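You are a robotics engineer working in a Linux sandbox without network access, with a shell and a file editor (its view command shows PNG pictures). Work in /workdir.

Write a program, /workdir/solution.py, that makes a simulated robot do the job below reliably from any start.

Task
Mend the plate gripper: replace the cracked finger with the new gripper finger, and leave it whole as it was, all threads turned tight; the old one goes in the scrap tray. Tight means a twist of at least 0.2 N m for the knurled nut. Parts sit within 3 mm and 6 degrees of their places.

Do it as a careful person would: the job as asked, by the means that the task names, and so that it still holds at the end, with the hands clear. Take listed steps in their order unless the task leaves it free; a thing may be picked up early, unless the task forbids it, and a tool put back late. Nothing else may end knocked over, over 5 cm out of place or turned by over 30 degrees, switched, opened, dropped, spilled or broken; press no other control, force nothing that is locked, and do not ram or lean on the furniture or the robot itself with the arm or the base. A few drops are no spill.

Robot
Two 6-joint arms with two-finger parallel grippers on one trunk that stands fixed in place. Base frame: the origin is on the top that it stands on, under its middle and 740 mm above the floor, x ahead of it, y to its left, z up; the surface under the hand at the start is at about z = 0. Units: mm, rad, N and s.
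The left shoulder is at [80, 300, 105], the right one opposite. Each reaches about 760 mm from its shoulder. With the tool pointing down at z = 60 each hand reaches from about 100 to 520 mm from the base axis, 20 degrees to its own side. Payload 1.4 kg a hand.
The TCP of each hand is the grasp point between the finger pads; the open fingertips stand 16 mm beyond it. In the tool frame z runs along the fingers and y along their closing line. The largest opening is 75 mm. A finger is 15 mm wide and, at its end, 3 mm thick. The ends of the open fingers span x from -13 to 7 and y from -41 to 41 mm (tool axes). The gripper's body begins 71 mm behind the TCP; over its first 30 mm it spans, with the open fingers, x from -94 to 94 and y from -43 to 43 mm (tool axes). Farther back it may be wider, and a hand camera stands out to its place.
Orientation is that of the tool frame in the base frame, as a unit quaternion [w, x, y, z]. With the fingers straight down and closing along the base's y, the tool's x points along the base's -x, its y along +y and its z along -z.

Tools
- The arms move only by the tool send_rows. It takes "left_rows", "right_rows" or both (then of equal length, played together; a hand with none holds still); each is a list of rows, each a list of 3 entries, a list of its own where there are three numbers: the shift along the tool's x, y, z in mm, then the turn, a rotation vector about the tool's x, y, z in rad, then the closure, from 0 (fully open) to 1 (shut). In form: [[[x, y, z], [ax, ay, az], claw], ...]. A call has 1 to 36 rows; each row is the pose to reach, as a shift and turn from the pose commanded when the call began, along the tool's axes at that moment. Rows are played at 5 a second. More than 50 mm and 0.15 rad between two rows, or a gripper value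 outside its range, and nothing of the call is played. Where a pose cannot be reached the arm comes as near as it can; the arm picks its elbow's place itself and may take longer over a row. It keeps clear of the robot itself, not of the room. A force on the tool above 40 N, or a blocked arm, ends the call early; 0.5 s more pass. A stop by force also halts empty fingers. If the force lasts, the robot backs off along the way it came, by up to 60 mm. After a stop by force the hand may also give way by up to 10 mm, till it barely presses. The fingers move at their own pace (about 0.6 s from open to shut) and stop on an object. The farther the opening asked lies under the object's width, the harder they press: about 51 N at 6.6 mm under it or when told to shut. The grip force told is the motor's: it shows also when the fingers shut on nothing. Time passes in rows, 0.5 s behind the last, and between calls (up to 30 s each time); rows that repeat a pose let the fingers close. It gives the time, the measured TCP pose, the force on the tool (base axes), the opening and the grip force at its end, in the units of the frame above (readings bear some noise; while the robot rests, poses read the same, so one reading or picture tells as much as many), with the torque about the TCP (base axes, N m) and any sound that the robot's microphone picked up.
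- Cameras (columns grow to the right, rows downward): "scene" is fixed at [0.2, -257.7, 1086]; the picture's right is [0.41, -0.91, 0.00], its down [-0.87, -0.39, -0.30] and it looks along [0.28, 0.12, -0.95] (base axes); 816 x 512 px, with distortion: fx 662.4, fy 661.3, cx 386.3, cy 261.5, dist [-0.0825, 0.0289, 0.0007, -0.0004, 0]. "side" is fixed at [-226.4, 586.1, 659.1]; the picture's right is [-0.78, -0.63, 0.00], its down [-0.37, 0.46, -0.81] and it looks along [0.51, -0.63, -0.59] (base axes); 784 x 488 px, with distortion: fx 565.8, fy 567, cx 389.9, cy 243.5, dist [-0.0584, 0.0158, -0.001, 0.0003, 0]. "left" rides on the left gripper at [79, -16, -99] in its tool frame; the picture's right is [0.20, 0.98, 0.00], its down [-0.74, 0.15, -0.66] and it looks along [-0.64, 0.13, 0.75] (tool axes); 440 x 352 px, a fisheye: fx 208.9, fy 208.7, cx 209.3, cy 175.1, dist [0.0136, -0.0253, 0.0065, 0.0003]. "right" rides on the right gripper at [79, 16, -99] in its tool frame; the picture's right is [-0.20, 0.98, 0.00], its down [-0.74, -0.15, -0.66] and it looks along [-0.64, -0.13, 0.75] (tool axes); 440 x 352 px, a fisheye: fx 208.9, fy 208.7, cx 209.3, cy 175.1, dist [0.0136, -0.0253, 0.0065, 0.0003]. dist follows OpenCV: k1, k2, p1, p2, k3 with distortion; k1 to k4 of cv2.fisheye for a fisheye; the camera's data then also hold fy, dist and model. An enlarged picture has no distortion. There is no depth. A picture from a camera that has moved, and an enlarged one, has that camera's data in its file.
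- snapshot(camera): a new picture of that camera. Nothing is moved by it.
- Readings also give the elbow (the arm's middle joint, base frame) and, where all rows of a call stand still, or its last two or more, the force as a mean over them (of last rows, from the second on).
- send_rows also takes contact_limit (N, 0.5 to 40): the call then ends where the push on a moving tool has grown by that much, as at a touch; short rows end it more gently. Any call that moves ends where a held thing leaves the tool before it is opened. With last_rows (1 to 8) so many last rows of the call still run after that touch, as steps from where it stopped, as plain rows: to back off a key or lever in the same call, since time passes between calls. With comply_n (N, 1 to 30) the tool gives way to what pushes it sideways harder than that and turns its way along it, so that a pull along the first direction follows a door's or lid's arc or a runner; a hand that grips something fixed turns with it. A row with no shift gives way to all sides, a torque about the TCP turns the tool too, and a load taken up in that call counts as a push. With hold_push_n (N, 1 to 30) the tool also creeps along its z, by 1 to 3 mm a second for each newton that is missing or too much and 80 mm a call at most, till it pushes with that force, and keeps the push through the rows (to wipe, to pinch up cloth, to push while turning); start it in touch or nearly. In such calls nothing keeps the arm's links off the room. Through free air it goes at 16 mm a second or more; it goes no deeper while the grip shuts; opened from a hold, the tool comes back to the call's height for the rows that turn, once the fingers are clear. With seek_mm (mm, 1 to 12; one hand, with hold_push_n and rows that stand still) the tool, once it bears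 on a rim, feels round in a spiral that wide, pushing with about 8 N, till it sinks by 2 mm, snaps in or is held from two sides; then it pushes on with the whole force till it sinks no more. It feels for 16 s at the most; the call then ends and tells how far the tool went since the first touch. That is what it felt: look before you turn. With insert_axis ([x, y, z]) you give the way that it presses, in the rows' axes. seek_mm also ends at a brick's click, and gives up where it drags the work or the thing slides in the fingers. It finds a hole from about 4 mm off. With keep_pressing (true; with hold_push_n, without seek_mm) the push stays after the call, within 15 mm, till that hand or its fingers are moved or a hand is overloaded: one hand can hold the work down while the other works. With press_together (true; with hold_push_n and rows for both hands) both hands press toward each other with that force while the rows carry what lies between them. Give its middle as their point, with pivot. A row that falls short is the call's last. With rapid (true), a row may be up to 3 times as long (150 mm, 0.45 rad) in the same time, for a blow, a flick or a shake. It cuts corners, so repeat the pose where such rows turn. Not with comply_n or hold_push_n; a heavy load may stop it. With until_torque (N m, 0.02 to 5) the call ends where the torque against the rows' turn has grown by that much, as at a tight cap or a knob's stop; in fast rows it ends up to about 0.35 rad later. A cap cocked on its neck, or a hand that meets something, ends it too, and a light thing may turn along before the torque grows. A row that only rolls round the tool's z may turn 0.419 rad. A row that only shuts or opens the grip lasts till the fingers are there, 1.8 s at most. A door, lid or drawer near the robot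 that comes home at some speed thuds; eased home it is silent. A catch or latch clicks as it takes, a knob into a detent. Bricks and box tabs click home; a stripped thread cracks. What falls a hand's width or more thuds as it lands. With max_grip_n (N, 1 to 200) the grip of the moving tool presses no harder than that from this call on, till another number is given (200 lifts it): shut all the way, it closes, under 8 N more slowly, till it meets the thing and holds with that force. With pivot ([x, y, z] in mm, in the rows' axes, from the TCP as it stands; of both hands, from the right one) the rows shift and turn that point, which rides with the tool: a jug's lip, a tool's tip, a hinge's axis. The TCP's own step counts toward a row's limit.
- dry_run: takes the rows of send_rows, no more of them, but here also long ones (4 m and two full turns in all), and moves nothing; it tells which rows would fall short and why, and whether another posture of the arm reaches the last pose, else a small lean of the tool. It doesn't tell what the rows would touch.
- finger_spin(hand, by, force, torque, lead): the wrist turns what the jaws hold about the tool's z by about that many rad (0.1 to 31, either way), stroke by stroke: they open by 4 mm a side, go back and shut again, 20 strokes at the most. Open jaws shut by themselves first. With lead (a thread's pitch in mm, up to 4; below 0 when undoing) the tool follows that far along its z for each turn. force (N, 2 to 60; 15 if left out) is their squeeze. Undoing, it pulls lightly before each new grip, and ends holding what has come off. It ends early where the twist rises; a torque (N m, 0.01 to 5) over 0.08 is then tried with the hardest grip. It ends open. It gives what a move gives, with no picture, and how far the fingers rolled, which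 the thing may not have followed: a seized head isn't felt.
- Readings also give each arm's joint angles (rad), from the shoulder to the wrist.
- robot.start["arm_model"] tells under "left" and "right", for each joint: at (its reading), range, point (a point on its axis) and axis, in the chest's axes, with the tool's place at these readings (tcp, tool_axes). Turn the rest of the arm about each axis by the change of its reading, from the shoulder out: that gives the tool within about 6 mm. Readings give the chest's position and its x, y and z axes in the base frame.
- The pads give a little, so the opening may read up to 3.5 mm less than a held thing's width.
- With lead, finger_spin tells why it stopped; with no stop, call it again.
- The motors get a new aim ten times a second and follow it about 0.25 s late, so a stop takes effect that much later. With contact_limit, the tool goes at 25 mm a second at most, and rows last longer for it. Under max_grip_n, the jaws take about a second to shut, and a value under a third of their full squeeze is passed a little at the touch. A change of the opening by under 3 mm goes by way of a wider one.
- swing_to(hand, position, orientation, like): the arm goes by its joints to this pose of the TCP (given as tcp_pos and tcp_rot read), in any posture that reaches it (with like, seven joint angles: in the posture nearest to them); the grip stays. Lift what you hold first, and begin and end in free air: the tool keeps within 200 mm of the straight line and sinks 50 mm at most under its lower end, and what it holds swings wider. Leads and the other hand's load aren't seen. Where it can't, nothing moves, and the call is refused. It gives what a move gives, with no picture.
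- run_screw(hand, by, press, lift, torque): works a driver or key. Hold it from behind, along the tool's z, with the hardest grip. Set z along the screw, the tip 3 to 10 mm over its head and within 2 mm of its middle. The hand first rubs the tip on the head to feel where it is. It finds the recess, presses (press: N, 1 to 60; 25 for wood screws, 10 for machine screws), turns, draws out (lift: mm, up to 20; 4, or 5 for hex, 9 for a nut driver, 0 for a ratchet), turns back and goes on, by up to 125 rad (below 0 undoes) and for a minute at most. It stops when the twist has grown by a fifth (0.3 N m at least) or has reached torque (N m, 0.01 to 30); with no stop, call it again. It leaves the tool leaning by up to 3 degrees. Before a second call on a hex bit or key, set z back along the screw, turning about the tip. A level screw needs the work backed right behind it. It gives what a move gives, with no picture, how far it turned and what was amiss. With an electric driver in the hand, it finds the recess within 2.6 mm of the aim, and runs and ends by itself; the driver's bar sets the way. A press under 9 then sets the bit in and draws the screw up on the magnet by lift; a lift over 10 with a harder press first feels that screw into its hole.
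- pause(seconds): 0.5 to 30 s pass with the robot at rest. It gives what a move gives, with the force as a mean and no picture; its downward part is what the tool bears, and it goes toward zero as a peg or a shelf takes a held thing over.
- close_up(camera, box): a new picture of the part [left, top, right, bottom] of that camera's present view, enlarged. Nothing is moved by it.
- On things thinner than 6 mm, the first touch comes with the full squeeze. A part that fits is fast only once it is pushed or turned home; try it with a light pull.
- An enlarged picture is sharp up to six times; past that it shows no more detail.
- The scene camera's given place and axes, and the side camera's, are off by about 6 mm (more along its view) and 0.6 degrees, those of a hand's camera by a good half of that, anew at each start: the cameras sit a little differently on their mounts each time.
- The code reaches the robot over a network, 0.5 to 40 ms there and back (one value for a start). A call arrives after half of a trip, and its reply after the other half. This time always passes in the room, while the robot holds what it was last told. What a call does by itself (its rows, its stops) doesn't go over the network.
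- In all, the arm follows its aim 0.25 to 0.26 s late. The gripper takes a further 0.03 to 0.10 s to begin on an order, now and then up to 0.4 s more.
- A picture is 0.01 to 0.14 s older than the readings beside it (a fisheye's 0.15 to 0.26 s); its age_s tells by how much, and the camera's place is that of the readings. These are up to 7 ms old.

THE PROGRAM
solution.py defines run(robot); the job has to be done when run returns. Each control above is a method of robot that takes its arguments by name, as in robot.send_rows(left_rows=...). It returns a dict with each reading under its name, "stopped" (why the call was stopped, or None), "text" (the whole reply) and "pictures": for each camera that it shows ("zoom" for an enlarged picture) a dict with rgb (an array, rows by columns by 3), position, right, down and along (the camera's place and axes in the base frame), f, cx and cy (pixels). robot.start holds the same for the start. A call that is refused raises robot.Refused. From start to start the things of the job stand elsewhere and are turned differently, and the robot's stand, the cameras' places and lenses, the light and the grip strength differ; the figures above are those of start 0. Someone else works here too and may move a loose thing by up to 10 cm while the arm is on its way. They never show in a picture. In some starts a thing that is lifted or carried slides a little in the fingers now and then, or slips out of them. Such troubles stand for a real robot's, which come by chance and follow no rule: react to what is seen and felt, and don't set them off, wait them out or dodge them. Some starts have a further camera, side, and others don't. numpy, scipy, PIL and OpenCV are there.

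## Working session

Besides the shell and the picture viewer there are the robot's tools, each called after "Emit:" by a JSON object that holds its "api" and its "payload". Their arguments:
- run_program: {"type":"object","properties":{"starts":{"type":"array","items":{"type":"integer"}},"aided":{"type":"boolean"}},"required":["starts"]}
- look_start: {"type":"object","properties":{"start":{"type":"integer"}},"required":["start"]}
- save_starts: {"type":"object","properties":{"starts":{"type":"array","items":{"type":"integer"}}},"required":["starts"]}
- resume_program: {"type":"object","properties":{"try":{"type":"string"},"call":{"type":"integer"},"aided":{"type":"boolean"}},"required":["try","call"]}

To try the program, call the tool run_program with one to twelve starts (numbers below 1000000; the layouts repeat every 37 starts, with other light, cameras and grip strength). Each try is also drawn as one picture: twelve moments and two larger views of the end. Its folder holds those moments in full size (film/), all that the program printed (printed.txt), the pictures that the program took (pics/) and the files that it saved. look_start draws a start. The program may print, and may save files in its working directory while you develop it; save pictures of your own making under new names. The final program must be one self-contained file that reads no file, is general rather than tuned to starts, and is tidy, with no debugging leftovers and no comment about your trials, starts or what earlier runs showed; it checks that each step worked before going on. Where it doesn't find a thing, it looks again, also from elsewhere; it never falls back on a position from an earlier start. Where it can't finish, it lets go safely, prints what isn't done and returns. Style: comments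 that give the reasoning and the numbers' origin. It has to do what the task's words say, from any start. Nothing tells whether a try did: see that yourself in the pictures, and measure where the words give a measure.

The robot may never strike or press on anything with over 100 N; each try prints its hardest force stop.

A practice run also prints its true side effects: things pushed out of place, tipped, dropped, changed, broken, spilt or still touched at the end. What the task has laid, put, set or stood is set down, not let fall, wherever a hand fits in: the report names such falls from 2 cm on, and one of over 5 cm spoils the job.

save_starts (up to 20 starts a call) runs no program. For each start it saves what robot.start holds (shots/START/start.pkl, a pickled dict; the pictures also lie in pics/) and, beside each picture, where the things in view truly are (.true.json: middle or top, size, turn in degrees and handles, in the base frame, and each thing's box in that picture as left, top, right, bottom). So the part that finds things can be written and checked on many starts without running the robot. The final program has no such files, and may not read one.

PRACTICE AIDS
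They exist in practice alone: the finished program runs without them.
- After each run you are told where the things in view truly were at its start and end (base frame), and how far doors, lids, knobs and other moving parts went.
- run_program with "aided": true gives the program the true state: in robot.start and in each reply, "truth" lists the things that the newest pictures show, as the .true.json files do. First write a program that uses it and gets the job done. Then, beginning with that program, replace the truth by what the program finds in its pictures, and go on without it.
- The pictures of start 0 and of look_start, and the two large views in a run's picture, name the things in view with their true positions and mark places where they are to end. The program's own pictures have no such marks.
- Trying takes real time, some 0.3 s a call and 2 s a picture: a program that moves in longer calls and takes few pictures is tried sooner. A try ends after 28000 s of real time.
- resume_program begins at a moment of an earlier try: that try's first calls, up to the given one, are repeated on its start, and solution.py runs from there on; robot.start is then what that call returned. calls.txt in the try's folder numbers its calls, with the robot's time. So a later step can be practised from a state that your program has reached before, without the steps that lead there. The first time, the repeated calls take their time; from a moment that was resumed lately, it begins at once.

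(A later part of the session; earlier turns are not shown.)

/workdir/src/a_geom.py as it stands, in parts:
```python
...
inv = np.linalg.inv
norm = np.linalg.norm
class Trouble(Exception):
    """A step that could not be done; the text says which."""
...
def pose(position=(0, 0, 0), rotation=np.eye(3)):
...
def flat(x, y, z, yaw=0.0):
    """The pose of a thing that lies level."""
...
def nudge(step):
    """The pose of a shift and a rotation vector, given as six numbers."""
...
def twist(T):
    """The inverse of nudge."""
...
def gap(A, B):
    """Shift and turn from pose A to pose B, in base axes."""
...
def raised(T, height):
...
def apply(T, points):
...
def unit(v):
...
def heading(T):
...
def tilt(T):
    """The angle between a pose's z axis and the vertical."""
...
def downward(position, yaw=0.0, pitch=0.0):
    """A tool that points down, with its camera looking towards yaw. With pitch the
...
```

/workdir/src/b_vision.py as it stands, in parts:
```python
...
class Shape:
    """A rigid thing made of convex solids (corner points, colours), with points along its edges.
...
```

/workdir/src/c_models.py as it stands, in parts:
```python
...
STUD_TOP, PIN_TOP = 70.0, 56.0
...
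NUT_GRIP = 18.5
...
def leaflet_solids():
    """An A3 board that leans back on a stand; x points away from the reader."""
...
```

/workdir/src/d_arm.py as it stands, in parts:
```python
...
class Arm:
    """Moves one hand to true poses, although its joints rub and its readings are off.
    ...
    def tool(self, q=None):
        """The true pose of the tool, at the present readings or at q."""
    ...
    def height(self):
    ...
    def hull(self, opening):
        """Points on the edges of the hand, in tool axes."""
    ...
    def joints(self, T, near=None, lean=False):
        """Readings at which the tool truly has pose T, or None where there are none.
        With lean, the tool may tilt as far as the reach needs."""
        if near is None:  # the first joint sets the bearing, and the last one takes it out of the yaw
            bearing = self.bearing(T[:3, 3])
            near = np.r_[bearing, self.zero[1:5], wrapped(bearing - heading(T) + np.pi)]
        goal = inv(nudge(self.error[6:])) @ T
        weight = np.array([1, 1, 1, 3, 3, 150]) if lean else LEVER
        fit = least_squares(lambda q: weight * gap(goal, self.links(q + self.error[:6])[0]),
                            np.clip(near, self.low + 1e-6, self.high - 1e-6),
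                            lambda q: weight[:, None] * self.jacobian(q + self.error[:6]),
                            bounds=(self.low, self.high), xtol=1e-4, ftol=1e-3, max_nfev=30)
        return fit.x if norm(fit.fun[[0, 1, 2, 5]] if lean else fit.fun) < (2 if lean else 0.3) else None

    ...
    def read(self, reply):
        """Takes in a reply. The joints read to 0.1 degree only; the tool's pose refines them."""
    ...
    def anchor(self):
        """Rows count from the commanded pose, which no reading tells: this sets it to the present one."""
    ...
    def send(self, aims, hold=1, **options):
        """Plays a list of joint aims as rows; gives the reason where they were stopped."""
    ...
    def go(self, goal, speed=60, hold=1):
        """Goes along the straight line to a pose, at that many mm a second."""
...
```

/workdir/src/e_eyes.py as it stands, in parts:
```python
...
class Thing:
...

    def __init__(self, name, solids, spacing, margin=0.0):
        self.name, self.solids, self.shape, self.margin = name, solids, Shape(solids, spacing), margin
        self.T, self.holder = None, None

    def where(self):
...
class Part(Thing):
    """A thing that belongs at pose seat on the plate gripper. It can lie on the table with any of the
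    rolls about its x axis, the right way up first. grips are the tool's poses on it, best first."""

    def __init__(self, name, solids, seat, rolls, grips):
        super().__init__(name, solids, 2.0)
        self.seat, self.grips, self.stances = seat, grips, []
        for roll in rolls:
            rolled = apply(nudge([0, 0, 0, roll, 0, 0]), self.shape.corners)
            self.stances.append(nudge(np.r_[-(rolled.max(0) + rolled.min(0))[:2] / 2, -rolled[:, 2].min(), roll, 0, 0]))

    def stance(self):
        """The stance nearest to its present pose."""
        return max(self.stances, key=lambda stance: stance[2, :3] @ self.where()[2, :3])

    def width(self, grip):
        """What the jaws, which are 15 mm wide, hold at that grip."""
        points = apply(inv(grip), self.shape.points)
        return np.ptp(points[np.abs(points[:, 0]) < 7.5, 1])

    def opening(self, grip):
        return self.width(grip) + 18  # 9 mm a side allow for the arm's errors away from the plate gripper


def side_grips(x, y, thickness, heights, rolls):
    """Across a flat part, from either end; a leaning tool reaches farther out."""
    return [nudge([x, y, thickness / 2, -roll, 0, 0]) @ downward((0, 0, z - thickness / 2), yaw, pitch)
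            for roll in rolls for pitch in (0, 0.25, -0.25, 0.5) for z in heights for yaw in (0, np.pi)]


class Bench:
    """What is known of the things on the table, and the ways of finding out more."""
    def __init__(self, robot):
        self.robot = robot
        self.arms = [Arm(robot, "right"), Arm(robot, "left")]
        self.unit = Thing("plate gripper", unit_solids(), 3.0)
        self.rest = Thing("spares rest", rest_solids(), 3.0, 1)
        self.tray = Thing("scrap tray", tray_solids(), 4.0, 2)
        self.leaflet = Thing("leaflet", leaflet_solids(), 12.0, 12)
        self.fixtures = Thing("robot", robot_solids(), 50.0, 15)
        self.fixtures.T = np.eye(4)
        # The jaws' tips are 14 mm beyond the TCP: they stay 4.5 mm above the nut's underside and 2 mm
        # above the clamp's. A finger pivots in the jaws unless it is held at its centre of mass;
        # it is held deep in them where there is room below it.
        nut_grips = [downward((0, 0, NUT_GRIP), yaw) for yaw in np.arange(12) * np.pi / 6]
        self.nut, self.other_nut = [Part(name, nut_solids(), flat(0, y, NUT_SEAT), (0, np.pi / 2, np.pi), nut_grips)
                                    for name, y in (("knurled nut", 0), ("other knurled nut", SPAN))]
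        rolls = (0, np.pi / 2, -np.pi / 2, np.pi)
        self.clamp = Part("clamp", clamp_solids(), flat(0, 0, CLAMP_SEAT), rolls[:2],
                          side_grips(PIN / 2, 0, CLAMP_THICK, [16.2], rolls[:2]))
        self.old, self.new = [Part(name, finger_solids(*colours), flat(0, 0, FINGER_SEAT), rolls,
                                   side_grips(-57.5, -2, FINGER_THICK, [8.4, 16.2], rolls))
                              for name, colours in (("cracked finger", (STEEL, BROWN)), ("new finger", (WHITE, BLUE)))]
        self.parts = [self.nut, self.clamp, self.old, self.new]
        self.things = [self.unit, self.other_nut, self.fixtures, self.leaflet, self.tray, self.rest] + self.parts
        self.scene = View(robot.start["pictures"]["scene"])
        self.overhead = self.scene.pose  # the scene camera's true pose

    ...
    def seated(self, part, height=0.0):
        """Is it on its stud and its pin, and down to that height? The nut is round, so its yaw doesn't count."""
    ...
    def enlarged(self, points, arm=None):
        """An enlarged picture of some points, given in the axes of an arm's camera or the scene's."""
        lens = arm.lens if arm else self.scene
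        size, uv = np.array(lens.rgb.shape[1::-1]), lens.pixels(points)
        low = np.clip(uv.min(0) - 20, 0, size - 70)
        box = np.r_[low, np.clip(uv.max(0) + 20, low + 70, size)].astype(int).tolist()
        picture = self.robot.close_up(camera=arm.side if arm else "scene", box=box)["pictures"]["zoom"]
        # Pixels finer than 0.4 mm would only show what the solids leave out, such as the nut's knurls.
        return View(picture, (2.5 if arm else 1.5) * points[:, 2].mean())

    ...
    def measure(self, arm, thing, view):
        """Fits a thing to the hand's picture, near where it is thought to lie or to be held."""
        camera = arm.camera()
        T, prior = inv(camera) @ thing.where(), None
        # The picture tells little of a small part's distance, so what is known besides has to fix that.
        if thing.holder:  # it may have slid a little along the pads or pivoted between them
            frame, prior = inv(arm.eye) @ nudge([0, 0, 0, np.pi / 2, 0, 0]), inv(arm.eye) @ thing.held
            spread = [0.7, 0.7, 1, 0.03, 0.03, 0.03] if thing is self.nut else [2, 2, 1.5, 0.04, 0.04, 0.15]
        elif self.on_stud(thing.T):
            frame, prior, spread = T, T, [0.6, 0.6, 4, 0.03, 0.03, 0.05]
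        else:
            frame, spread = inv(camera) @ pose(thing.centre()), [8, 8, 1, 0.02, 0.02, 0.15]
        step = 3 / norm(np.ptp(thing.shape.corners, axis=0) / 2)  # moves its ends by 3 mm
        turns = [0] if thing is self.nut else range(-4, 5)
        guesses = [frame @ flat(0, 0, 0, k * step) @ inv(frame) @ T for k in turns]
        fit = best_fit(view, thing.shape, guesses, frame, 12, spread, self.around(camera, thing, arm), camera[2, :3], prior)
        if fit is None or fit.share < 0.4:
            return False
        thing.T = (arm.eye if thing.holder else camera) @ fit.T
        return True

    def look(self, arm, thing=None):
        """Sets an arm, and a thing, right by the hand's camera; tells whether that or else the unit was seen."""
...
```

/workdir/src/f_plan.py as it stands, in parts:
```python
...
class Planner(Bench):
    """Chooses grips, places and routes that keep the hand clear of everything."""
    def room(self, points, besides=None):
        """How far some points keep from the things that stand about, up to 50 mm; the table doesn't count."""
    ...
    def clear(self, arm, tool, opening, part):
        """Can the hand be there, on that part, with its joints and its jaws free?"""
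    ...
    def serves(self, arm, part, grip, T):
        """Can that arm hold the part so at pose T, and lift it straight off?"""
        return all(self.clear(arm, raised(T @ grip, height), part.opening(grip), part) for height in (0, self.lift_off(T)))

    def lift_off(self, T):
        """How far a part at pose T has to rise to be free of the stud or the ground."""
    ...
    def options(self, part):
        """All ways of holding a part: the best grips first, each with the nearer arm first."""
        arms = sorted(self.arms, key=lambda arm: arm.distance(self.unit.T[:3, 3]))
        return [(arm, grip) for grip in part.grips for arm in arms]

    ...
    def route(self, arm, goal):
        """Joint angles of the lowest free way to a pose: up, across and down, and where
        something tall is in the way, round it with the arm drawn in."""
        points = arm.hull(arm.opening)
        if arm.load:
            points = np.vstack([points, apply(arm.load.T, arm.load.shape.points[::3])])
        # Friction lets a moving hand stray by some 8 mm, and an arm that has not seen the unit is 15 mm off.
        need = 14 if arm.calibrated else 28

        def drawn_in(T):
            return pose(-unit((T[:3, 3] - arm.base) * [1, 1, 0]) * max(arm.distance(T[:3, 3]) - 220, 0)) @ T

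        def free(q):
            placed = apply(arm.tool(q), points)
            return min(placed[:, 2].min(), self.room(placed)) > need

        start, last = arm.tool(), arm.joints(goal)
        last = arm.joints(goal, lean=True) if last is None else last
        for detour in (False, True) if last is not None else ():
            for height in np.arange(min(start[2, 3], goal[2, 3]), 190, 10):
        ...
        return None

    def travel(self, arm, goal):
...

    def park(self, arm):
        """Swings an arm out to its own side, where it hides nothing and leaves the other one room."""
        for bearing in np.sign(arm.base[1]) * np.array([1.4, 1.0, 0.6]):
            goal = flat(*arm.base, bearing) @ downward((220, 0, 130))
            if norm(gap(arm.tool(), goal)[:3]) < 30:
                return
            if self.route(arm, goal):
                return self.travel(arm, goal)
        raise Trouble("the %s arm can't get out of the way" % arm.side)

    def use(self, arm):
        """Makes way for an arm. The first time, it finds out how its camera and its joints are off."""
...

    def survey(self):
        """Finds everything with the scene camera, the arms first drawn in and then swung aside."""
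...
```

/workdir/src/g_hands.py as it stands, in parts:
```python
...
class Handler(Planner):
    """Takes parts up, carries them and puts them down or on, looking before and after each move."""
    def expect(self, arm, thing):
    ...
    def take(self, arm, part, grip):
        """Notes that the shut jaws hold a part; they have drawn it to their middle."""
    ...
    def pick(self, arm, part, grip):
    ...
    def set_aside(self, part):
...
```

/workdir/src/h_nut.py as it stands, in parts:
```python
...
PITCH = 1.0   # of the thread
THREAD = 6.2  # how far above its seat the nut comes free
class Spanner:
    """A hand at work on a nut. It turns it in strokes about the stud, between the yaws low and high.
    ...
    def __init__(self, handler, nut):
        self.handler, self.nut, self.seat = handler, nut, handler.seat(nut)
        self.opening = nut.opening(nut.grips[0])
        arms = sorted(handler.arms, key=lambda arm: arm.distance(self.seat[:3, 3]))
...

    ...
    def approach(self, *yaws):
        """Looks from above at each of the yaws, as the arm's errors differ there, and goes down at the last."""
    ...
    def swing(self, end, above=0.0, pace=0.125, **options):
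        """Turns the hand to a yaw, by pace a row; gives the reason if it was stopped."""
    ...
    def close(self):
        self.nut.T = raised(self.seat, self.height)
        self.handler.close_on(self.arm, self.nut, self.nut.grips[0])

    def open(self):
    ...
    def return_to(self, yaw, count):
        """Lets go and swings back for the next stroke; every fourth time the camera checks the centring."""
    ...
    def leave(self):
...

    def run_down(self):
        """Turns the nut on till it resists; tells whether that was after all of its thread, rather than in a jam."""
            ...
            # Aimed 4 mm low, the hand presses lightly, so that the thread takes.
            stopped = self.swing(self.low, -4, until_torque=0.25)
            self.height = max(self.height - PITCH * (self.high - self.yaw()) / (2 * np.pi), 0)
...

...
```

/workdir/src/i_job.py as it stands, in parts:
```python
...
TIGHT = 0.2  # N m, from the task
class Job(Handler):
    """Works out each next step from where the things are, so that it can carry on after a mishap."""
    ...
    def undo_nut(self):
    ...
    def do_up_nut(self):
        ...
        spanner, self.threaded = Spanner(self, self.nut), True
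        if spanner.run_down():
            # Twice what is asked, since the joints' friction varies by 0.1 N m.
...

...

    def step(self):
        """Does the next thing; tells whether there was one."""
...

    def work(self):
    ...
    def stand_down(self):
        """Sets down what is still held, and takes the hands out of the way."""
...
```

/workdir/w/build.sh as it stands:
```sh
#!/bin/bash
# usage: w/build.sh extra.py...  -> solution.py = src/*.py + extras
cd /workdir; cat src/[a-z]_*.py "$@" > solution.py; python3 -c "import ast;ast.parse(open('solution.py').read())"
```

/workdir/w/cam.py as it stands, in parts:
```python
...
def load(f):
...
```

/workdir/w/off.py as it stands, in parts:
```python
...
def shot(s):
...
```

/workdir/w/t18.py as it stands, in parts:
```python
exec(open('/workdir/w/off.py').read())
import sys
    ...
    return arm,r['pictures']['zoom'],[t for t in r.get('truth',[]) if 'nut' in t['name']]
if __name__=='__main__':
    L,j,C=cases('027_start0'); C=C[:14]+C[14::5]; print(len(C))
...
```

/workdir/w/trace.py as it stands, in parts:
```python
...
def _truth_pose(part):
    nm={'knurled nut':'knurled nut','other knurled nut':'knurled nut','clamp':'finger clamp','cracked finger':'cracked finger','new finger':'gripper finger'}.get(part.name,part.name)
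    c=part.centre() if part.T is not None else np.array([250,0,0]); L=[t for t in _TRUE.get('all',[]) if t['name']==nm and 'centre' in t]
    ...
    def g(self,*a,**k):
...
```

View /workdir/w/m.png

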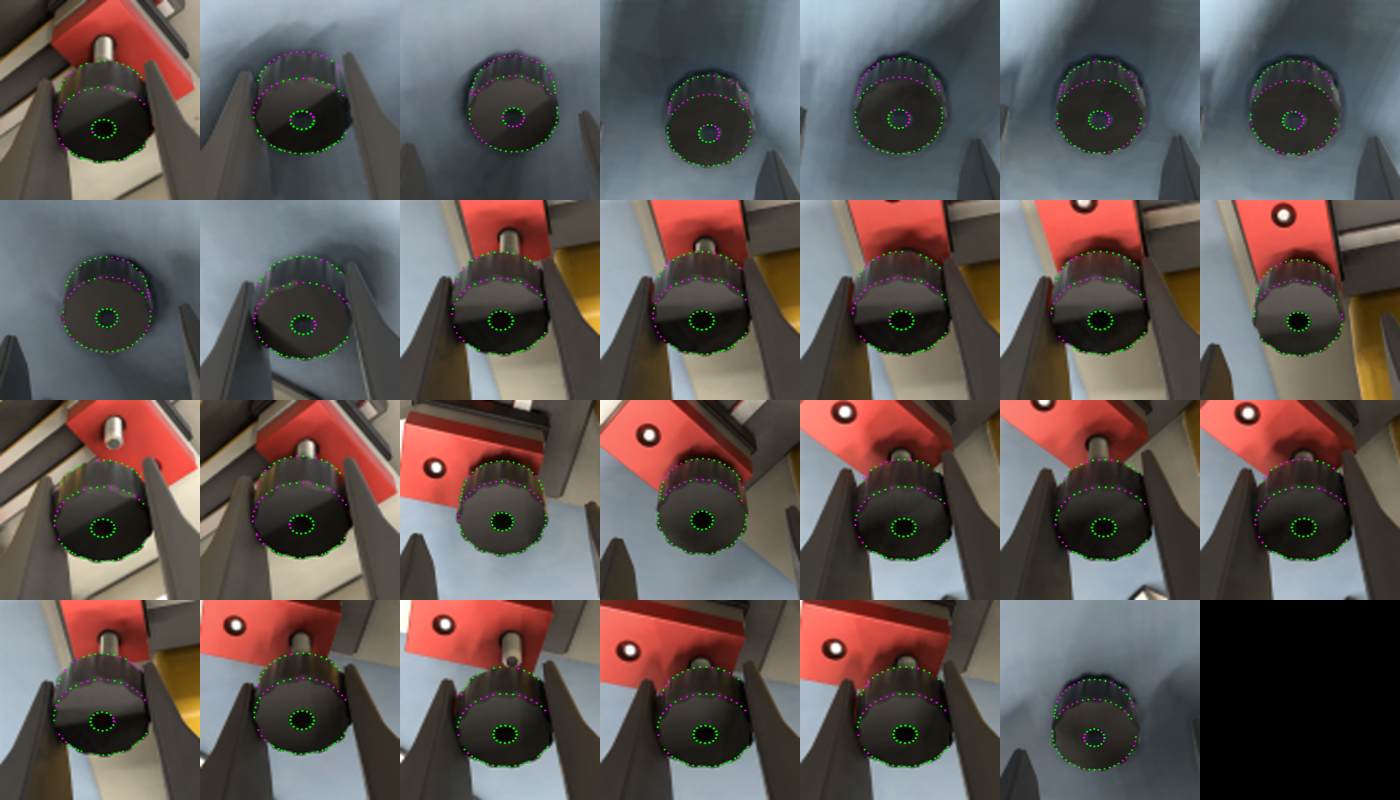

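```bash
cd /workdir && python3 - <<'E'
def sub(f,a,b,n=1):
    s=open(f).read(); assert a in s,(f,a); open(f,'w').write(s.replace(a,b,n))
f='src/e_eyes.py'
sub(f,'''    def __init__(self, name, solids, spacing, margin=0.0):
        self.name, self.solids, self.shape, self.margin = name, solids, Shape(solids, spacing), margin''',
'''    def __init__(self, name, solids, spacing, margin=0.0, glossy=False):
        self.name, self.solids, self.shape, self.margin = name, solids, Shape(solids, spacing, glossy), margin''')
sub(f,'''the right way up first. grips are the tool's poses on it, best first."""

    def __init__(self, name, solids, seat, rolls, grips):
        super().__init__(name, solids, 2.0)''','''the right way up first. grips are the tool's poses on it, in groups that are
    equally good, the best first."""

    def __init__(self, name, solids, seat, rolls, grips, glossy=False):
        super().__init__(name, solids, 2.0, glossy=glossy)''')
sub(f,'''    return [nudge([x, y, thickness / 2, -roll, 0, 0]) @ downward((0, 0, z - thickness / 2), yaw, pitch)
            for roll in rolls for pitch in (0, 0.25, -0.25, 0.5) for z in heights for yaw in (0, np.pi)]''',
'''    return [[nudge([x, y, thickness / 2, -roll, 0, 0]) @ downward((0, 0, z - thickness / 2), yaw, pitch)
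             for yaw in (0, np.pi)] for roll in rolls for pitch in (0, 0.25, -0.25, 0.5) for z in heights]''')
sub(f,"nut_grips = [downward((0, 0, NUT_GRIP), yaw) for yaw in np.arange(12) * np.pi / 6]","nut_grips = [[downward((0, 0, NUT_GRIP), yaw) for yaw in np.arange(12) * np.pi / 6]]")
sub(f,"(0, np.pi / 2, np.pi), nut_grips)","(0, np.pi / 2, np.pi), nut_grips, True)")
sub(f,'leaflet_solids(), 12.0, 12)','leaflet_solids(), 12.0, 6)')
sub(f,'''Pixels finer than 0.4 mm would''','''Pixels finer than 0.5 mm would''')
sub(f,"(2.5 if arm else 1.5)","(2 if arm else 1.5)")
sub(f,"spread = [0.7, 0.7, 1, 0.03, 0.03, 0.03] if thing is self.nut else [2, 2, 1.5, 0.04, 0.04, 0.15]","spread = [3, 1, 1, 0.03, 0.03, 0.03] if thing is self.nut else [3, 1.5, 1.5, 0.04, 0.04, 0.15]")
f='src/f_plan.py'
sub(f,"return [(arm, grip) for grip in part.grips for arm in arms]","return [(arm, grip) for group in part.grips for arm in arms for grip in group]")
sub(f,'''        need = 14 if arm.calibrated else 28
''','''        need = min(14 if arm.calibrated else 28, self.room(apply(raised(arm.tool(), 190 - arm.height()), points)) - 3)
''')
s=open(f).read(); a=s.index("    def park("); b=s.index("    def use(")
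s=s[:a]+'''    def park(self, arm):
        """Swings an arm out to its own side as far as it can, where it hides nothing and leaves the other one room."""
        for bearing in np.sign(arm.base[1]) * np.array([1.4, 1.0, 0.6, 0.3, 0]):
            goal = flat(*arm.base, bearing) @ downward((220, 0, 130))
            if norm(gap(arm.tool(), goal)[:3]) < 30:
                return
            if self.route(arm, goal):
                return self.travel(arm, goal)

'''+s[b:]
open(f,'w').write(s)
f='src/h_nut.py'
sub(f,"self.opening = nut.opening(nut.grips[0])","self.opening = nut.opening(downward((0, 0, NUT_GRIP)))")
sub(f,"self.nut, self.nut.grips[0])","self.nut, downward((0, 0, NUT_GRIP)))")
s=open(f).read(); a=s.index("    def run_down(")
s=s[:a]+'''    def take_up(self):
        """Turns the open hand a little the way that tightens, and shuts it. The joints' friction then
        already acts as it will in the stroke; gives the torque that it makes them show."""
        self.swing(self.high - 0.15)
        friction = self.arm.torque
        self.close()
        return friction

    def tighten(self, twist, most):
        """Turns the nut on in small steps till it resists with that twist, by most rad at most;
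        gives the twist that was reached."""
        friction, start = self.take_up(), self.yaw()
        while self.yaw() > max(start - most, self.low) and friction - self.arm.torque < twist:
            # The wrist gives by 0.1 rad for each N m, so it is aimed that much farther.
            if self.swing(self.yaw() - 0.06 - 0.1 * max(friction - self.arm.torque, 0), hold=2):
                break
        return friction - self.arm.torque

    def do_up(self, twist):
        """Turns the nut on till it resists with that twist; tells whether it came to that."""
        self.approach(self.low, self.high)
        self.handler.look(self.arm)
        stopped = False
        for count in range(int((THREAD + 4) / self.rise)):
            if stopped:  # a stop may also come of the joints' friction, so the twist is measured
                if self.tighten(twist, 0.8) >= twist:
                    return True
                stopped = False
            else:  # aimed 4 mm low, the hand presses lightly, so that the thread takes
                self.take_up()
                stopped = self.swing(self.low, -4, until_torque=0.3)
            self.height = max(self.height - PITCH * (self.high - 0.15 - self.yaw()) / (2 * np.pi), 0)
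            self.return_to(self.high, count)
        return False
'''
open(f,'w').write(s)
f='src/i_job.py'
s=open(f).read(); a=s.index("        if spanner.run_down():"); b=s.index("    def step(")
s=s[:a]+'''        tight = spanner.do_up(2 * TIGHT)  # twice what is asked, since the joints' friction varies by 0.1 N m
        spanner.leave()
        self.expect(spanner.arm, self.nut)
        if tight and self.seated(self.nut):
            self.tight.append(self.nut)
        else:  # it has jammed or hasn't taken, and comes off again
            self.fitted.remove(self.nut)

    def check_other_nut(self):
        """All threads are to end tight. This one is turned by less than the 30 degrees that count as a change."""
        spanner = Spanner(self, self.other_nut)
        spanner.approach(spanner.high)
        self.look(spanner.arm)
        if spanner.tighten(1.5 * TIGHT, 0.4) > TIGHT:
            self.tight.append(self.other_nut)
        spanner.leave()
        if self.other_nut not in self.tight:
            raise Trouble("the other nut is loose")

'''+s[b:]
open(f,'w').write(s)
E
cat > w/mock.py <<'E'
# kinematic mock: planning only
exec(open('/workdir/w/off.py').read())
import time
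def truths(s):
    d={}
    for c in ('scene','side','left','right'):
        try: L=json.load(open(f'/workdir/shots/{s}/pics/000_{c}.true.json'))['things']
        except FileNotFoundError: continue
        for x in L:
            if 'centre' not in x: continue
            T=flat(*x['centre'][:2],0,np.radians(x['yaw']+90)); n=x['name']
            if n=='gripper finger':
                if x['centre'][2]>30: continue
                n='new finger'; T=T@flat(61.5,0,17)
            if n=='cracked finger': n='plate gripper'; T=T@flat(61,0,0)
            d[n]=T
    return d
LOG=[]
def follow(self,path,hold=1,**o):
    self.q=np.array(path[-1]); self.way=np.zeros(6)
    if o.get('until_torque') and SP[0].height<0.6: return 'stop'
def grip(self,o): self.opening=max(o,18 if o==0 else 0); self.claw=1-o/75
Arm.follow=follow; Arm.grip=grip; Arm.relax=lambda s:None; Arm.settle=lambda *a:None
Bench.look=lambda s,a,t=None:True; Bench.calibrate_eye=lambda s,a:True; Bench.picture=lambda s,c:None
Handler.close_on=lambda s,a,p,g:setattr(a,'opening',p.width(g))
SP=[None]; _i=Spanner.__init__
def _init(s,h,n): _i(s,h,n); SP[0]=s; LOG.append('%s:%s%.1f'%(n.name[:3],s.arm.side[0],s.high-s.low))
Spanner.__init__=_init
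Spanner.tighten=lambda s,t,m:t+.01
def undo(s):
    s.approach(s.high,s.low); s.height=6.2; s.arm.opening=25.8; s.swing(s.high,9); g=downward((0,0,NUT_GRIP),s.low); s.nut.T=s.arm.tool()@inv(g); s.handler.take(s.arm,s.nut,g)
Spanner.undo=undo
_p=Planner.plan
def plan(s,part,*a):
    r=_p(s,part,*a); g=r[1]; LOG.append('%s>%s%s%s%s'%(part.name[:3],r[0].side[0],'' if r[3] else '(relay)','' if tilt(g)<.05 else 'p%.1f'%tilt(g),'s' if 'fin' in part.name and g[2,3]>12 else '')); return r
Planner.plan=plan
def make(s,shift=None):
    class R: start=shot(s)
    j=Job(R()); d=truths(s)
    def setter(*ts):
        def f():
            for t in ts: t.T=d.get(t.name)
            return True
        return f
    j.find_unit=setter(j.unit); j.find_leaflet=setter(j.leaflet); j.find_tray=setter(j.tray); j.find_spare=setter(j.rest,j.new)
    return j,d
if __name__=='__main__':
  for s in map(int,sys.argv[1:]):
    LOG.clear(); j,d=make(s); t=time.time(); e='ok'
    try: j.work(); j.stand_down()
    except Trouble as x: e='TROUBLE '+str(x)
    except Exception as x: e='EXC '+repr(x)
    print(s,e,'%.0fs'%(time.time()-t),[round(a.bearing(a.tool()[:3,3]),1).item() for a in j.arms],' '.join(LOG),'' if len(d)>=8 else sorted(d),flush=True)
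E
(python3 w/mock.py 0 1 2 3 4 5 6 8 9 10 11 12 13 14 15 16 17 18 > w/o1.txt 2>&1 &  python3 w/mock.py $(seq 19 36) > w/o2.txt 2>&1; wait); cat w/o1.txt w/o2.txt | cut -c1-170
```

```text
0 ok 19s [-1.4, 1.4] knu:r3.8 knu>r cla>r cra>l new>r cla>r knu>r knu:r3.8 oth:l2.7 ['finger clamp', 'knurled nut', 'leaflet', 'new finger', 'plate gripper', 'scrap tray'
1 ok 23s [-1.4, 1.4] knu:r3.9 knu>r cla>r cra>rp0.3 new>r cla>r knu>r knu:r3.9 oth:r3.8 ['finger clamp', 'knurled nut', 'leaflet', 'new finger', 'plate gripper', 'scrap t
2 ok 19s [-1.4, 1.4] knu:r3.8 knu>r cla>r cra>l new>r cla>r knu>r knu:r3.8 oth:l2.8 ['finger clamp', 'knurled nut', 'leaflet', 'new finger', 'plate gripper', 'scrap tray'
3 ok 22s [-1.4, -0.0] knu:l3.0 knu>l cla>l cra>lp0.3 new>lp0.5 cla>l knu>l knu:l3.0 oth:l2.7 ['finger clamp', 'knurled nut', 'leaflet', 'new finger', 'plate gripper', 'sc
4 ok 20s [-1.4, 1.4] knu:r3.9 knu>r cla>r cra>r new>r cla>r knu>r knu:r3.9 oth:r3.8 ['finger clamp', 'knurled nut', 'leaflet', 'new finger', 'plate gripper', 'scrap tray'
5 ok 21s [-1.4, 1.4] knu:r3.8 knu>r cla>r cra>l new>r cla>r knu>r knu:r3.8 oth:l2.7 ['finger clamp', 'knurled nut', 'leaflet', 'new finger', 'plate gripper', 'scrap tray'
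6 ok 16s [-1.4, 1.4] knu:r3.9 knu>r cla>r cra>lp0.3 new>r cla>r knu>r knu:r3.9 oth:r3.8 ['finger clamp', 'knurled nut', 'leaflet', 'new finger', 'plate gripper', 'scrap t
8 ok 19s [-1.4, 1.4] knu:r3.9 knu>r cla>r cra>rp0.3 new>r cla>r knu>r knu:r3.9 oth:r3.8 ['finger clamp', 'knurled nut', 'leaflet', 'new finger', 'plate gripper', 'scrap t
9 ok 15s [-1.4, 1.4] knu:r3.9 knu>r cla>r cra>rp0.3 new>r cla>r knu>r knu:r3.9 oth:r3.8 ['finger clamp', 'knurled nut', 'leaflet', 'new finger', 'plate gripper', 'scrap t
10 ok 23s [-1.4, 1.4] knu:r3.9 knu>r cla>r cra>lp0.3 new>r cla>r knu>r knu:r3.9 oth:r3.8 ['finger clamp', 'knurled nut', 'leaflet', 'new finger', 'plate gripper', 'scrap 
11 ok 24s [-1.4, 1.4] knu:r3.8 knu>r cla>r cra>l new>r cla>r knu>r knu:r3.8 oth:l2.7 ['finger clamp', 'knurled nut', 'leaflet', 'new finger', 'plate gripper', 'scrap tray
12 ok 15s [-1.4, 1.4] knu:r3.9 knu>r cla>r cra>r new>r cla>r knu>r knu:r3.9 oth:r3.8 ['finger clamp', 'knurled nut', 'leaflet', 'new finger', 'plate gripper', 'scrap tray
13 ok 18s [-1.4, 1.4] knu:r3.8 knu>r cla>r cra>l new>r cla>r knu>r knu:r3.8 oth:l2.8 ['finger clamp', 'knurled nut', 'leaflet', 'new finger', 'plate gripper', 'scrap tray
14 ok 18s [-1.4, 1.4] knu:r3.9 knu>r cla>r cra>rp0.3 new>r cla>r knu>r knu:r3.9 oth:r3.8 ['finger clamp', 'knurled nut', 'leaflet', 'new finger', 'plate gripper', 'scrap 
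15 ok 21s [-1.4, 1.4] knu:r3.8 knu>r cla>r cra>l new>r cla>r knu>r knu:r3.8 oth:l2.8 ['finger clamp', 'knurled nut', 'leaflet', 'new finger', 'plate gripper', 'scrap tray
16 ok 25s [-1.4, 1.4] knu:r3.9 knu>r cla>r cra>l new>r cla>r knu>r knu:r3.9 oth:l2.6 ['finger clamp', 'knurled nut', 'leaflet', 'new finger', 'plate gripper', 'scrap tray
17 ok 17s [-1.4, 1.4] knu:r3.9 knu>r cla>r cra>lp0.3 new>r cla>r knu>r knu:r3.9 oth:r3.8 ['finger clamp', 'knurled nut', 'leaflet', 'new finger', 'plate gripper', 'scrap 
18 ok 16s [-1.4, 1.4] knu:r3.9 knu>r cla>r cra>rp0.3 new>r cla>r knu>r knu:r3.9 oth:r3.8 ['finger clamp', 'knurled nut', 'leaflet', 'new finger', 'plate gripper', 'scrap 
19 ok 21s [-1.4, 1.4] knu:r3.8 knu>r cla>r cra>l new>r cla>r knu>r knu:r3.8 oth:l2.7 ['finger clamp', 'knurled nut', 'leaflet', 'new finger', 'plate gripper', 'scrap tray
20 ok 22s [-1.4, 1.4] knu:r3.9 knu>r cla>r cra>lp0.3 new>r cla>r knu>r knu:r3.9 oth:r3.8 ['finger clamp', 'knurled nut', 'leaflet', 'new finger', 'plate gripper', 'scrap 
21 ok 18s [-1.4, 1.4] knu:r3.9 knu>r cla>r cra>rp0.3 new>r cla>r knu>r knu:r3.9 oth:r3.9 ['finger clamp', 'knurled nut', 'leaflet', 'new finger', 'plate gripper', 'scrap 
22 TROUBLE the right hand has no free way 6s [0.7, 1.4] knu:r3.9 knu>r ['finger clamp', 'knurled nut', 'leaflet', 'new finger', 'plate gripper', 'scrap tray', 'spares res
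23 ok 20s [-1.4, 1.4] knu:r3.9 knu>r cla>r cra>l new>r cla>r knu>r knu:r3.9 oth:l2.6 ['finger clamp', 'knurled nut', 'leaflet', 'new finger', 'plate gripper', 'scrap tray
24 ok 27s [-1.4, 1.4] knu:r3.9 knu>r cla>r cra>l new>r cla>r knu>r knu:r3.9 oth:l2.6 ['finger clamp', 'knurled nut', 'leaflet', 'new finger', 'plate gripper', 'scrap tray
25 ok 19s [-1.4, 1.4] knu:r3.9 knu>r cla>r cra>r new>r cla>r knu>r knu:r3.9 oth:r3.8 ['finger clamp', 'knurled nut', 'leaflet', 'new finger', 'plate gripper', 'scrap tray
26 ok 17s [-1.4, 1.4] knu:r3.9 knu>r cla>r cra>lp0.3 new>r cla>r knu>r knu:r3.9 oth:r3.8 ['finger clamp', 'knurled nut', 'leaflet', 'new finger', 'plate gripper', 'scrap 
27 ok 18s [-1.4, 1.4] knu:r3.8 knu>r cla>r cra>l new>r cla>r knu>r knu:r3.8 oth:l2.8 ['finger clamp', 'knurled nut', 'leaflet', 'new finger', 'plate gripper', 'scrap tray
28 ok 31s [-1.4, 1.4] knu:r3.8 knu>r cla>l cra>l new>l cla>l knu>l knu:r3.8 oth:l2.7 ['finger clamp', 'knurled nut', 'leaflet', 'new finger', 'plate gripper', 'scrap tray
29 ok 19s [-1.4, 1.4] knu:r3.9 knu>r cla>r cra>lp0.3 new>r cla>r knu>r knu:r3.9 oth:r3.8 ['finger clamp', 'knurled nut', 'leaflet', 'new finger', 'plate gripper', 'scrap 
30 ok 20s [-1.4, 1.4] knu:r3.8 knu>r cla>r cra>l new>r cla>r knu>r knu:r3.8 oth:l2.7 ['finger clamp', 'knurled nut', 'leaflet', 'new finger', 'plate gripper', 'scrap tray
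31 ok 18s [-1.4, 1.4] knu:r3.8 knu>r cla>r cra>l new>r cla>r knu>r knu:r3.8 oth:l2.8 ['finger clamp', 'knurled nut', 'leaflet', 'new finger', 'plate gripper', 'scrap tray
32 ok 22s [-1.4, 1.4] knu:r3.8 knu>r cla>r cra>l new>r cla>r knu>r knu:r3.8 oth:l2.7 ['finger clamp', 'knurled nut', 'leaflet', 'new finger', 'plate gripper', 'scrap tray
33 ok 23s [-1.4, 1.4] knu:r3.8 knu>r cla>r cra>l new>r cla>r knu>r knu:r3.8 oth:l2.7 ['finger clamp', 'knurled nut', 'leaflet', 'new finger', 'plate gripper', 'scrap tray
34 ok 22s [-1.4, 1.4] knu:r3.9 knu>r cla>r cra>l new>r cla>r knu>r knu:r3.9 oth:l2.6 ['finger clamp', 'knurled nut', 'leaflet', 'new finger', 'plate gripper', 'scrap tray
35 ok 22s [-1.4, 1.4] knu:r3.8 knu>r cla>r cra>l new>r cla>r knu>r knu:r3.8 oth:l2.7 ['finger clamp', 'knurled nut', 'leaflet', 'new finger', 'plate gripper', 'scrap tray
36 ok 20s [-1.4, 1.4] knu:r3.9 knu>r cla>r cra>l new>r cla>r knu>r knu:r3.9 oth:r3.8 ['finger clamp', 'knurled nut', 'leaflet', 'new finger', 'plate gripper', 'scrap tray
```

```bash
cd /workdir && sed -i 's/if len(d)>=8/if len(d)>=7/' w/mock.py && cat > w/t19.py <<'E'
exec(open('/workdir/w/mock.py').read().split("if __name__")[0])
j,d=make(22); _r=Planner.route
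def route(s,arm,goal):
    r=_r(s,arm,goal)
    if r is None:
        print('goal',goal[:3,3],np.degrees(heading(goal)),'from',arm.tool()[:3,3],arm.joints(goal),arm.q)
        pts=arm.hull(arm.opening)
        for h in range(0,160,20):
            q=arm.joints(raised(goal,h),lean=True); P=apply(arm.tool(q),pts)
            print(h,[(t.name[:5],round(t.shape.room(apply(inv(t.T),P),60)-t.margin)) for t in s.things if t.T is not None and not t.holder])
    return r
Planner.route=route
try: j.work()
except Trouble as e: print(e)
print({k:v[:2,3] for k,v in d.items()})
E
python3 w/t19.py | cut -c1-260
```

```text
goal [  80.  -100.    40.5] 0.21925988820609854 from [ 268.  -108.    96.5] [ 1.69 -0.22  2.36  1.    1.57 -1.46] [ 0.9   0.01  1.93  1.2   1.57 -1.75]
0 [('plate', 37), ('other', 60), ('robot', -29), ('leafl', 54), ('scrap', 58), ('spare', 59), ('clamp', 60), ('crack', 39), ('new f', 60)]
20 [('plate', 57), ('other', 60), ('robot', -6), ('leafl', 54), ('scrap', 58), ('spare', 59), ('clamp', 60), ('crack', 42), ('new f', 60)]
40 [('plate', 60), ('other', 60), ('robot', 10), ('leafl', 54), ('scrap', 58), ('spare', 59), ('clamp', 60), ('crack', 45), ('new f', 60)]
60 [('plate', 60), ('other', 60), ('robot', 10), ('leafl', 54), ('scrap', 58), ('spare', 59), ('clamp', 60), ('crack', 45), ('new f', 60)]
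80 [('plate', 60), ('other', 60), ('robot', 10), ('leafl', 54), ('scrap', 58), ('spare', 59), ('clamp', 60), ('crack', 60), ('new f', 60)]
100 [('plate', 60), ('other', 60), ('robot', 10), ('leafl', 54), ('scrap', 58), ('spare', 59), ('clamp', 60), ('crack', 60), ('new f', 60)]
120 [('plate', 60), ('other', 60), ('robot', 10), ('leafl', 54), ('scrap', 58), ('spare', 59), ('clamp', 60), ('crack', 60), ('new f', 60)]
140 [('plate', 60), ('other', 60), ('robot', 17), ('leafl', 54), ('scrap', 58), ('spare', 59), ('clamp', 60), ('crack', 60), ('new f', 60)]
the right hand has no free way
{'finger clamp': array([ 257., -108.]), 'new finger': array([ 336.5, -216. ]), 'knurled nut': array([ 268., -108.]), 'plate gripper': array([ 268., -108.]), 'leaflet': array([ 528., -241.]), 'spares rest': array([ 276., -216.]), 'scrap tray': array([242., 148.
```

```bash
cd /workdir && python3 - <<'E'
def sub(f,a,b,n=1):
    s=open(f).read(); assert a in s,(f,a); open(f,'w').write(s.replace(a,b,n))
sub('src/f_plan.py','''        """Can that arm hold the part so at pose T, and lift it straight off?"""
        return all(self.clear(arm, raised(T @ grip, height), part.opening(grip), part) for height in (0, self.lift_off(T)))''',
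'''        """Can that arm hold the part so at pose T, lift it straight off, and get away from the tall things?"""
        opening = part.opening(grip)
        return (all(self.clear(arm, raised(T @ grip, height), opening, part) for height in (0, self.lift_off(T)))
                and self.room(apply(raised(T @ grip, 100), arm.hull(opening)), part) > 18)''')
E
python3 w/mock.py 22 3 28
cat > w/y4.py <<'E'

def _trial(b,arm,part,seat,off,how):
    top=STUD_TOP-seat[2,3]; s=pose((*off,0))@seat
    for height in (top+5,top+3):
        b.look(arm,part); arm.go(raised(s@inv(part.T),height),20)
    arm.go(raised(s@inv(part.T),top-4),20); b.look(arm,part); o0=twist(inv(seat)@part.where())[:3]; t=b.robot.clock
    if o0[2]>top-2.5:
        if how:
            arm.send([],3,hold_push_n=8,seek_mm=how,insert_axis=(-arm.tool()[2,:3]).tolist()); arm.anchor()
        b.look(arm,part)
    print('TRIAL',part.name,off,how,'top',top,o0,'->',twist(inv(seat)@part.where()),'dt %.0f'%(b.robot.clock-t),_truth_pose(part))
    arm.go(raised(arm.tool(),STUD_TOP+8-part.where()[2,3]),30)
def run(robot):
    b=Job(robot); b.survey(); b.undo_nut(); arm=b.nut.holder
    seat=b.seat(b.nut)@flat(0,0,0,heading(inv(b.unit.T)@b.nut.where())+1.5); b.travel(arm,raised(seat@inv(b.nut.T),25))
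    for off,how in (((3,0),6),((-3,0),10),((0,3.5),10),((0,-3.5),12)): _trial(b,arm,b.nut,seat,off,how)
    b.set_aside(b.nut)
    for part in (b.clamp,b.old):
        arm,grip,_,_=b.plan(part,[b.seat(part)],0); b.pick(arm,part,grip)
        for off,how in (((3,0),10),((0,3.5),10),((-2.5,-2.5),10)): _trial(b,arm,part,b.seat(part),off,how)
        b.set_aside(part)
E
w/build.sh w/y4.py w/devhook.py w/trace.py
```

```text
22 ok 17s [-1.4, 1.4] knu:r3.9 knu>r cla>r cra>l new>r cla>r knu>r knu:r3.9 oth:r3.8 
3 ok 10s [-1.4, -0.0] knu:l3.0 knu>l cla>l cra>lp0.3 new>lp0.5 cla>l knu>l knu:l3.0 oth:l2.7 
28 ok 13s [-1.4, 1.4] knu:r3.8 knu>r cla>l cra>l new>l cla>l knu>l knu:r3.8 oth:l2.7 
```

Emit:
{"api": "run_program", "payload": {"starts": [5], "aided": true}}

```text
start 5: the program crashed; ended at 264 s after 119 calls; force stops 0; side effects: pg finger1 is still touched; pg nut1 is still touched; picture: runs/028_start5/film.png
truly, at the start (base frame, mm): gripper finger middle [257.0, 58.0, 42.0], turned 90.0 degrees; finger clamp middle [307.0, 58.0, 52.0], turned -90.0 degrees; gripper finger middle [299.0, -172.0, 23.0], turned -117.0 degrees; finger clamp middle [307.0, -58.0, 52.0], turned -90.0 degrees; knurled nut middle [318.0, 58.0, 65.0], turned -90.0 degrees; knurled nut middle [318.0, -58.0, 65.0], turned -90.0 degrees; cracked finger middle [257.0, -58.0, 42.0], turned -90.0 degrees; scrap top [395.0, 192.0, 4.0], turned -81.0 degrees; scrap tray middle [395.0, 192.0, 15.0], turned -81.0 degrees; spares rest middle [301.0, -173.0, 9.0], turned -117.0 degrees; leaflet middle [610.0, -230.0, 133.0], turned -84.0 degrees
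truly, at the end (base frame, mm): gripper finger middle [257.0, 58.0, 42.0], turned 90.0 degrees; finger clamp middle [307.0, 58.0, 52.0], turned -90.0 degrees; gripper finger middle [293.0, -178.0, 22.0], turned -114.0 degrees; finger clamp middle [307.0, -58.0, 52.0], turned -90.0 degrees; knurled nut middle [318.0, 58.0, 65.0], turned -90.0 degrees; knurled nut middle [305.0, -52.0, 86.0], turned -161.0 degrees; cracked finger middle [256.0, -58.0, 42.0], turned -90.0 degrees; scrap top [395.0, 192.0, 4.0], turned -81.0 degrees; spares rest middle [300.0, -173.0, 8.0], turned -117.0 degrees; scrap tray middle [395.0, 192.0, 15.0], turned -81.0 degrees; leaflet middle [610.0, -230.0, 133.0], turned -84.0 degrees
374 d [-0.6 -3.  -1.3] [-0.3  0.9  0.1]
   fit017 [100] measure knurled nut 0.89/76 d [-0.1 -0.1 -0. ] [-0.2  0.6 -0.1]
   fit018 [104] locate  0.60/337 d [ 1.6 -0.4  0.1] [-0.2  0.2  0.2]
   fit019 [104] measure knurled nut 0.91/81 d [ 0.1 -0.2 -0.2] [ 0.1 -0.1 -0.1]
   fit020 [109] locate  0.63/391 d [ 0.4 -1.   0.5] [ 0.2 -0.7 -0.2]
   fit021 [109] measure knurled nut 0.87/76 d [-0. -0.  0.] [-0.1 -0.1 -0. ]
   [110 send_rows t=258.6] None ['right hand out of reach, approached as far as the arm can: row 3 (row 3: joint 6 at its end (1 is at the shoulder); short by 0.0 mm and 0.0 rad)', 'the right tool went since the first touch: [-7.4, -2.8, -3.7]', 'the right forearm leant on something, up to 4 N']
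   [111 swing_to t=259.4] None ['the right forearm leant on something, up to 5 N']
   fit022 [115] locate  0.68/464 d [-0.3 -1.8  0.2] [ 0.1  0.1 -0.3]
   fit023 [115] measure knurled nut 0.90/81 d [-0.  -0.1  0. ] [-0.2 -0.   0.2]
TRIAL knurled nut (3, 0) 6 top 13.0 [-18.98   1.27  29.6 ] -> [-20.76  -4.9   27.45   0.38   1.43  -0.01] dt 20 ([305.0, -52.0, 86.0], -161.0, 85)
   [117 pause t=264.0] None ['the right forearm leant on something, up to 5 N']
   fit024 [119] locate  0.67/456 d [-0.8  0.8 -1. ] [0.2 0.1 0.2]
   fit025 [119] measure knurled nut 0.93/83 d [-0.   0.1  0.1] [0.1 0.  0.1]
t 264.0
calls 119 cpu 46
Traceback (most recent call last):
  File "solution.py", line 1673, in run
    try: _run0(_Rec(robot))
         ~~~~~^^^^^^^^^^^^^
  File "solution.py", line 1587, in run
    for off,how in (((3,0),6),((-3,0),10),((0,3.5),10),((0,-3.5),12)): _trial(b,arm,b.nut,seat,off,how)
                                                                       ~~~~~~^^^^^^^^^^^^^^^^^^^^^^^^^^
  File "solution.py", line 1576, in _trial
    b.look(arm,part); arm.go(raised(s@inv(part.T),height),20)
                      ~~~~~~^^^^^^^^^^^^^^^^^^^^^^^^^^^^^^^^^
  File "solution.py", line 693, in go
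    return self.follow(self.through([moved(start, step * (i + 1) / n) for i in range(n)]), hold)
                       ~~~~~~~~~~~~^^^^^^^^^^^^^^^^^^^^^^^^^^^^^^^^^^^^^^^^^^^^^^^^^^^^^^
  File "solution.py", line 685, in through
    raise Trouble("a place is out of the %s arm's reach" % self.side)
<run_path>.Trouble: a place is out of the right arm's reach
```

```bash
cd /workdir; grep "TRIAL\|send_rows\|!!" runs/028_start5/printed.txt | cut -c1-330
```

```text
   [110 send_rows t=258.6] None ['right hand out of reach, approached as far as the arm can: row 3 (row 3: joint 6 at its end (1 is at the shoulder); short by 0.0 mm and 0.0 rad)', 'the right tool went since the first touch: [-7.4, -2.8, -3.7]', 'the right forearm leant on something, up to 4 N']
TRIAL knurled nut (3, 0) 6 top 13.0 [-18.98   1.27  29.6 ] -> [-20.76  -4.9   27.45   0.38   1.43  -0.01] dt 20 ([305.0, -52.0, 86.0], -161.0, 85)
```

```bash
cd /workdir && python3 - <<'E'
def sub(f,a,b,n=1):
    s=open(f).read(); assert a in s,(f,a); open(f,'w').write(s.replace(a,b,n))
sub('src/d_arm.py',"With lean, the tool may tilt as far as the reach needs.","With lean, the tool may tilt by up to half a radian where the reach needs it.")
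sub('src/d_arm.py',"return fit.x if norm(fit.fun[[0, 1, 2, 5]] if lean else fit.fun) < (2 if lean else 0.3) else None","return fit.x if norm(fit.fun) < (1.5 if lean else 0.3) else None")
sub('w/y4.py',"b.nut.where())+1.5","b.nut.where())-1.5")
E
(python3 w/mock.py 0 1 3 6 8 10 11 > w/o1.txt &  python3 w/mock.py 18 21 24 27 35 36 >w/o2.txt; wait); cat w/o1.txt w/o2.txt; w/build.sh w/y4.py w/devhook.py w/trace.py
```

```text
0 ok 11s [-1.4, 1.4] knu:r3.8 knu>r cla>r cra>l new>r cla>r knu>r knu:r3.8 oth:l2.7 
1 ok 8s [-1.4, 1.4] knu:r3.9 knu>r cla>r cra>rp0.3 new>r cla>r knu>r knu:r3.9 oth:r3.8 
3 ok 13s [-1.4, -0.0] knu:l3.0 knu>l cla>l cra>lp0.3 new>lp0.5 cla>l knu>l knu:l3.0 oth:l2.7 
6 ok 14s [-1.4, 1.4] knu:r3.9 knu>r cla>r cra>lp0.3 new>r cla>r knu>r knu:r3.9 oth:r3.8 
8 ok 11s [-1.4, 1.4] knu:r3.9 knu>r cla>r cra>rp0.3 new>r cla>r knu>r knu:r3.9 oth:r3.8 
10 ok 16s [-1.4, 1.4] knu:r3.9 knu>r cla>r cra>lp0.3 new>r cla>r knu>r knu:r3.9 oth:r3.8 
11 ok 15s [-1.4, 1.4] knu:r3.8 knu>r cla>r cra>l new>r cla>r knu>r knu:r3.8 oth:l2.7 
18 ok 9s [-1.4, 1.4] knu:r3.9 knu>r cla>r cra>rp0.3 new>r cla>r knu>r knu:r3.9 oth:r3.8 
21 ok 7s [-1.4, 1.4] knu:r3.9 knu>r cla>r cra>rp0.3 new>r cla>r knu>r knu:r3.9 oth:r3.9 
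24 ok 11s [-1.4, 1.4] knu:r3.9 knu>r cla>r cra>l new>r cla>r knu>r knu:r3.9 oth:l2.6 
27 ok 11s [-1.4, 1.4] knu:r3.8 knu>r cla>r cra>l new>r cla>r knu>r knu:r3.8 oth:l2.8 
35 ok 18s [-1.4, 1.4] knu:r3.8 knu>r cla>r cra>l new>r cla>r knu>r knu:r3.8 oth:l2.7 
36 ok 17s [-1.4, 1.4] knu:r3.9 knu>r cla>r cra>l new>r cla>r knu>r knu:r3.9 oth:r3.8 
```

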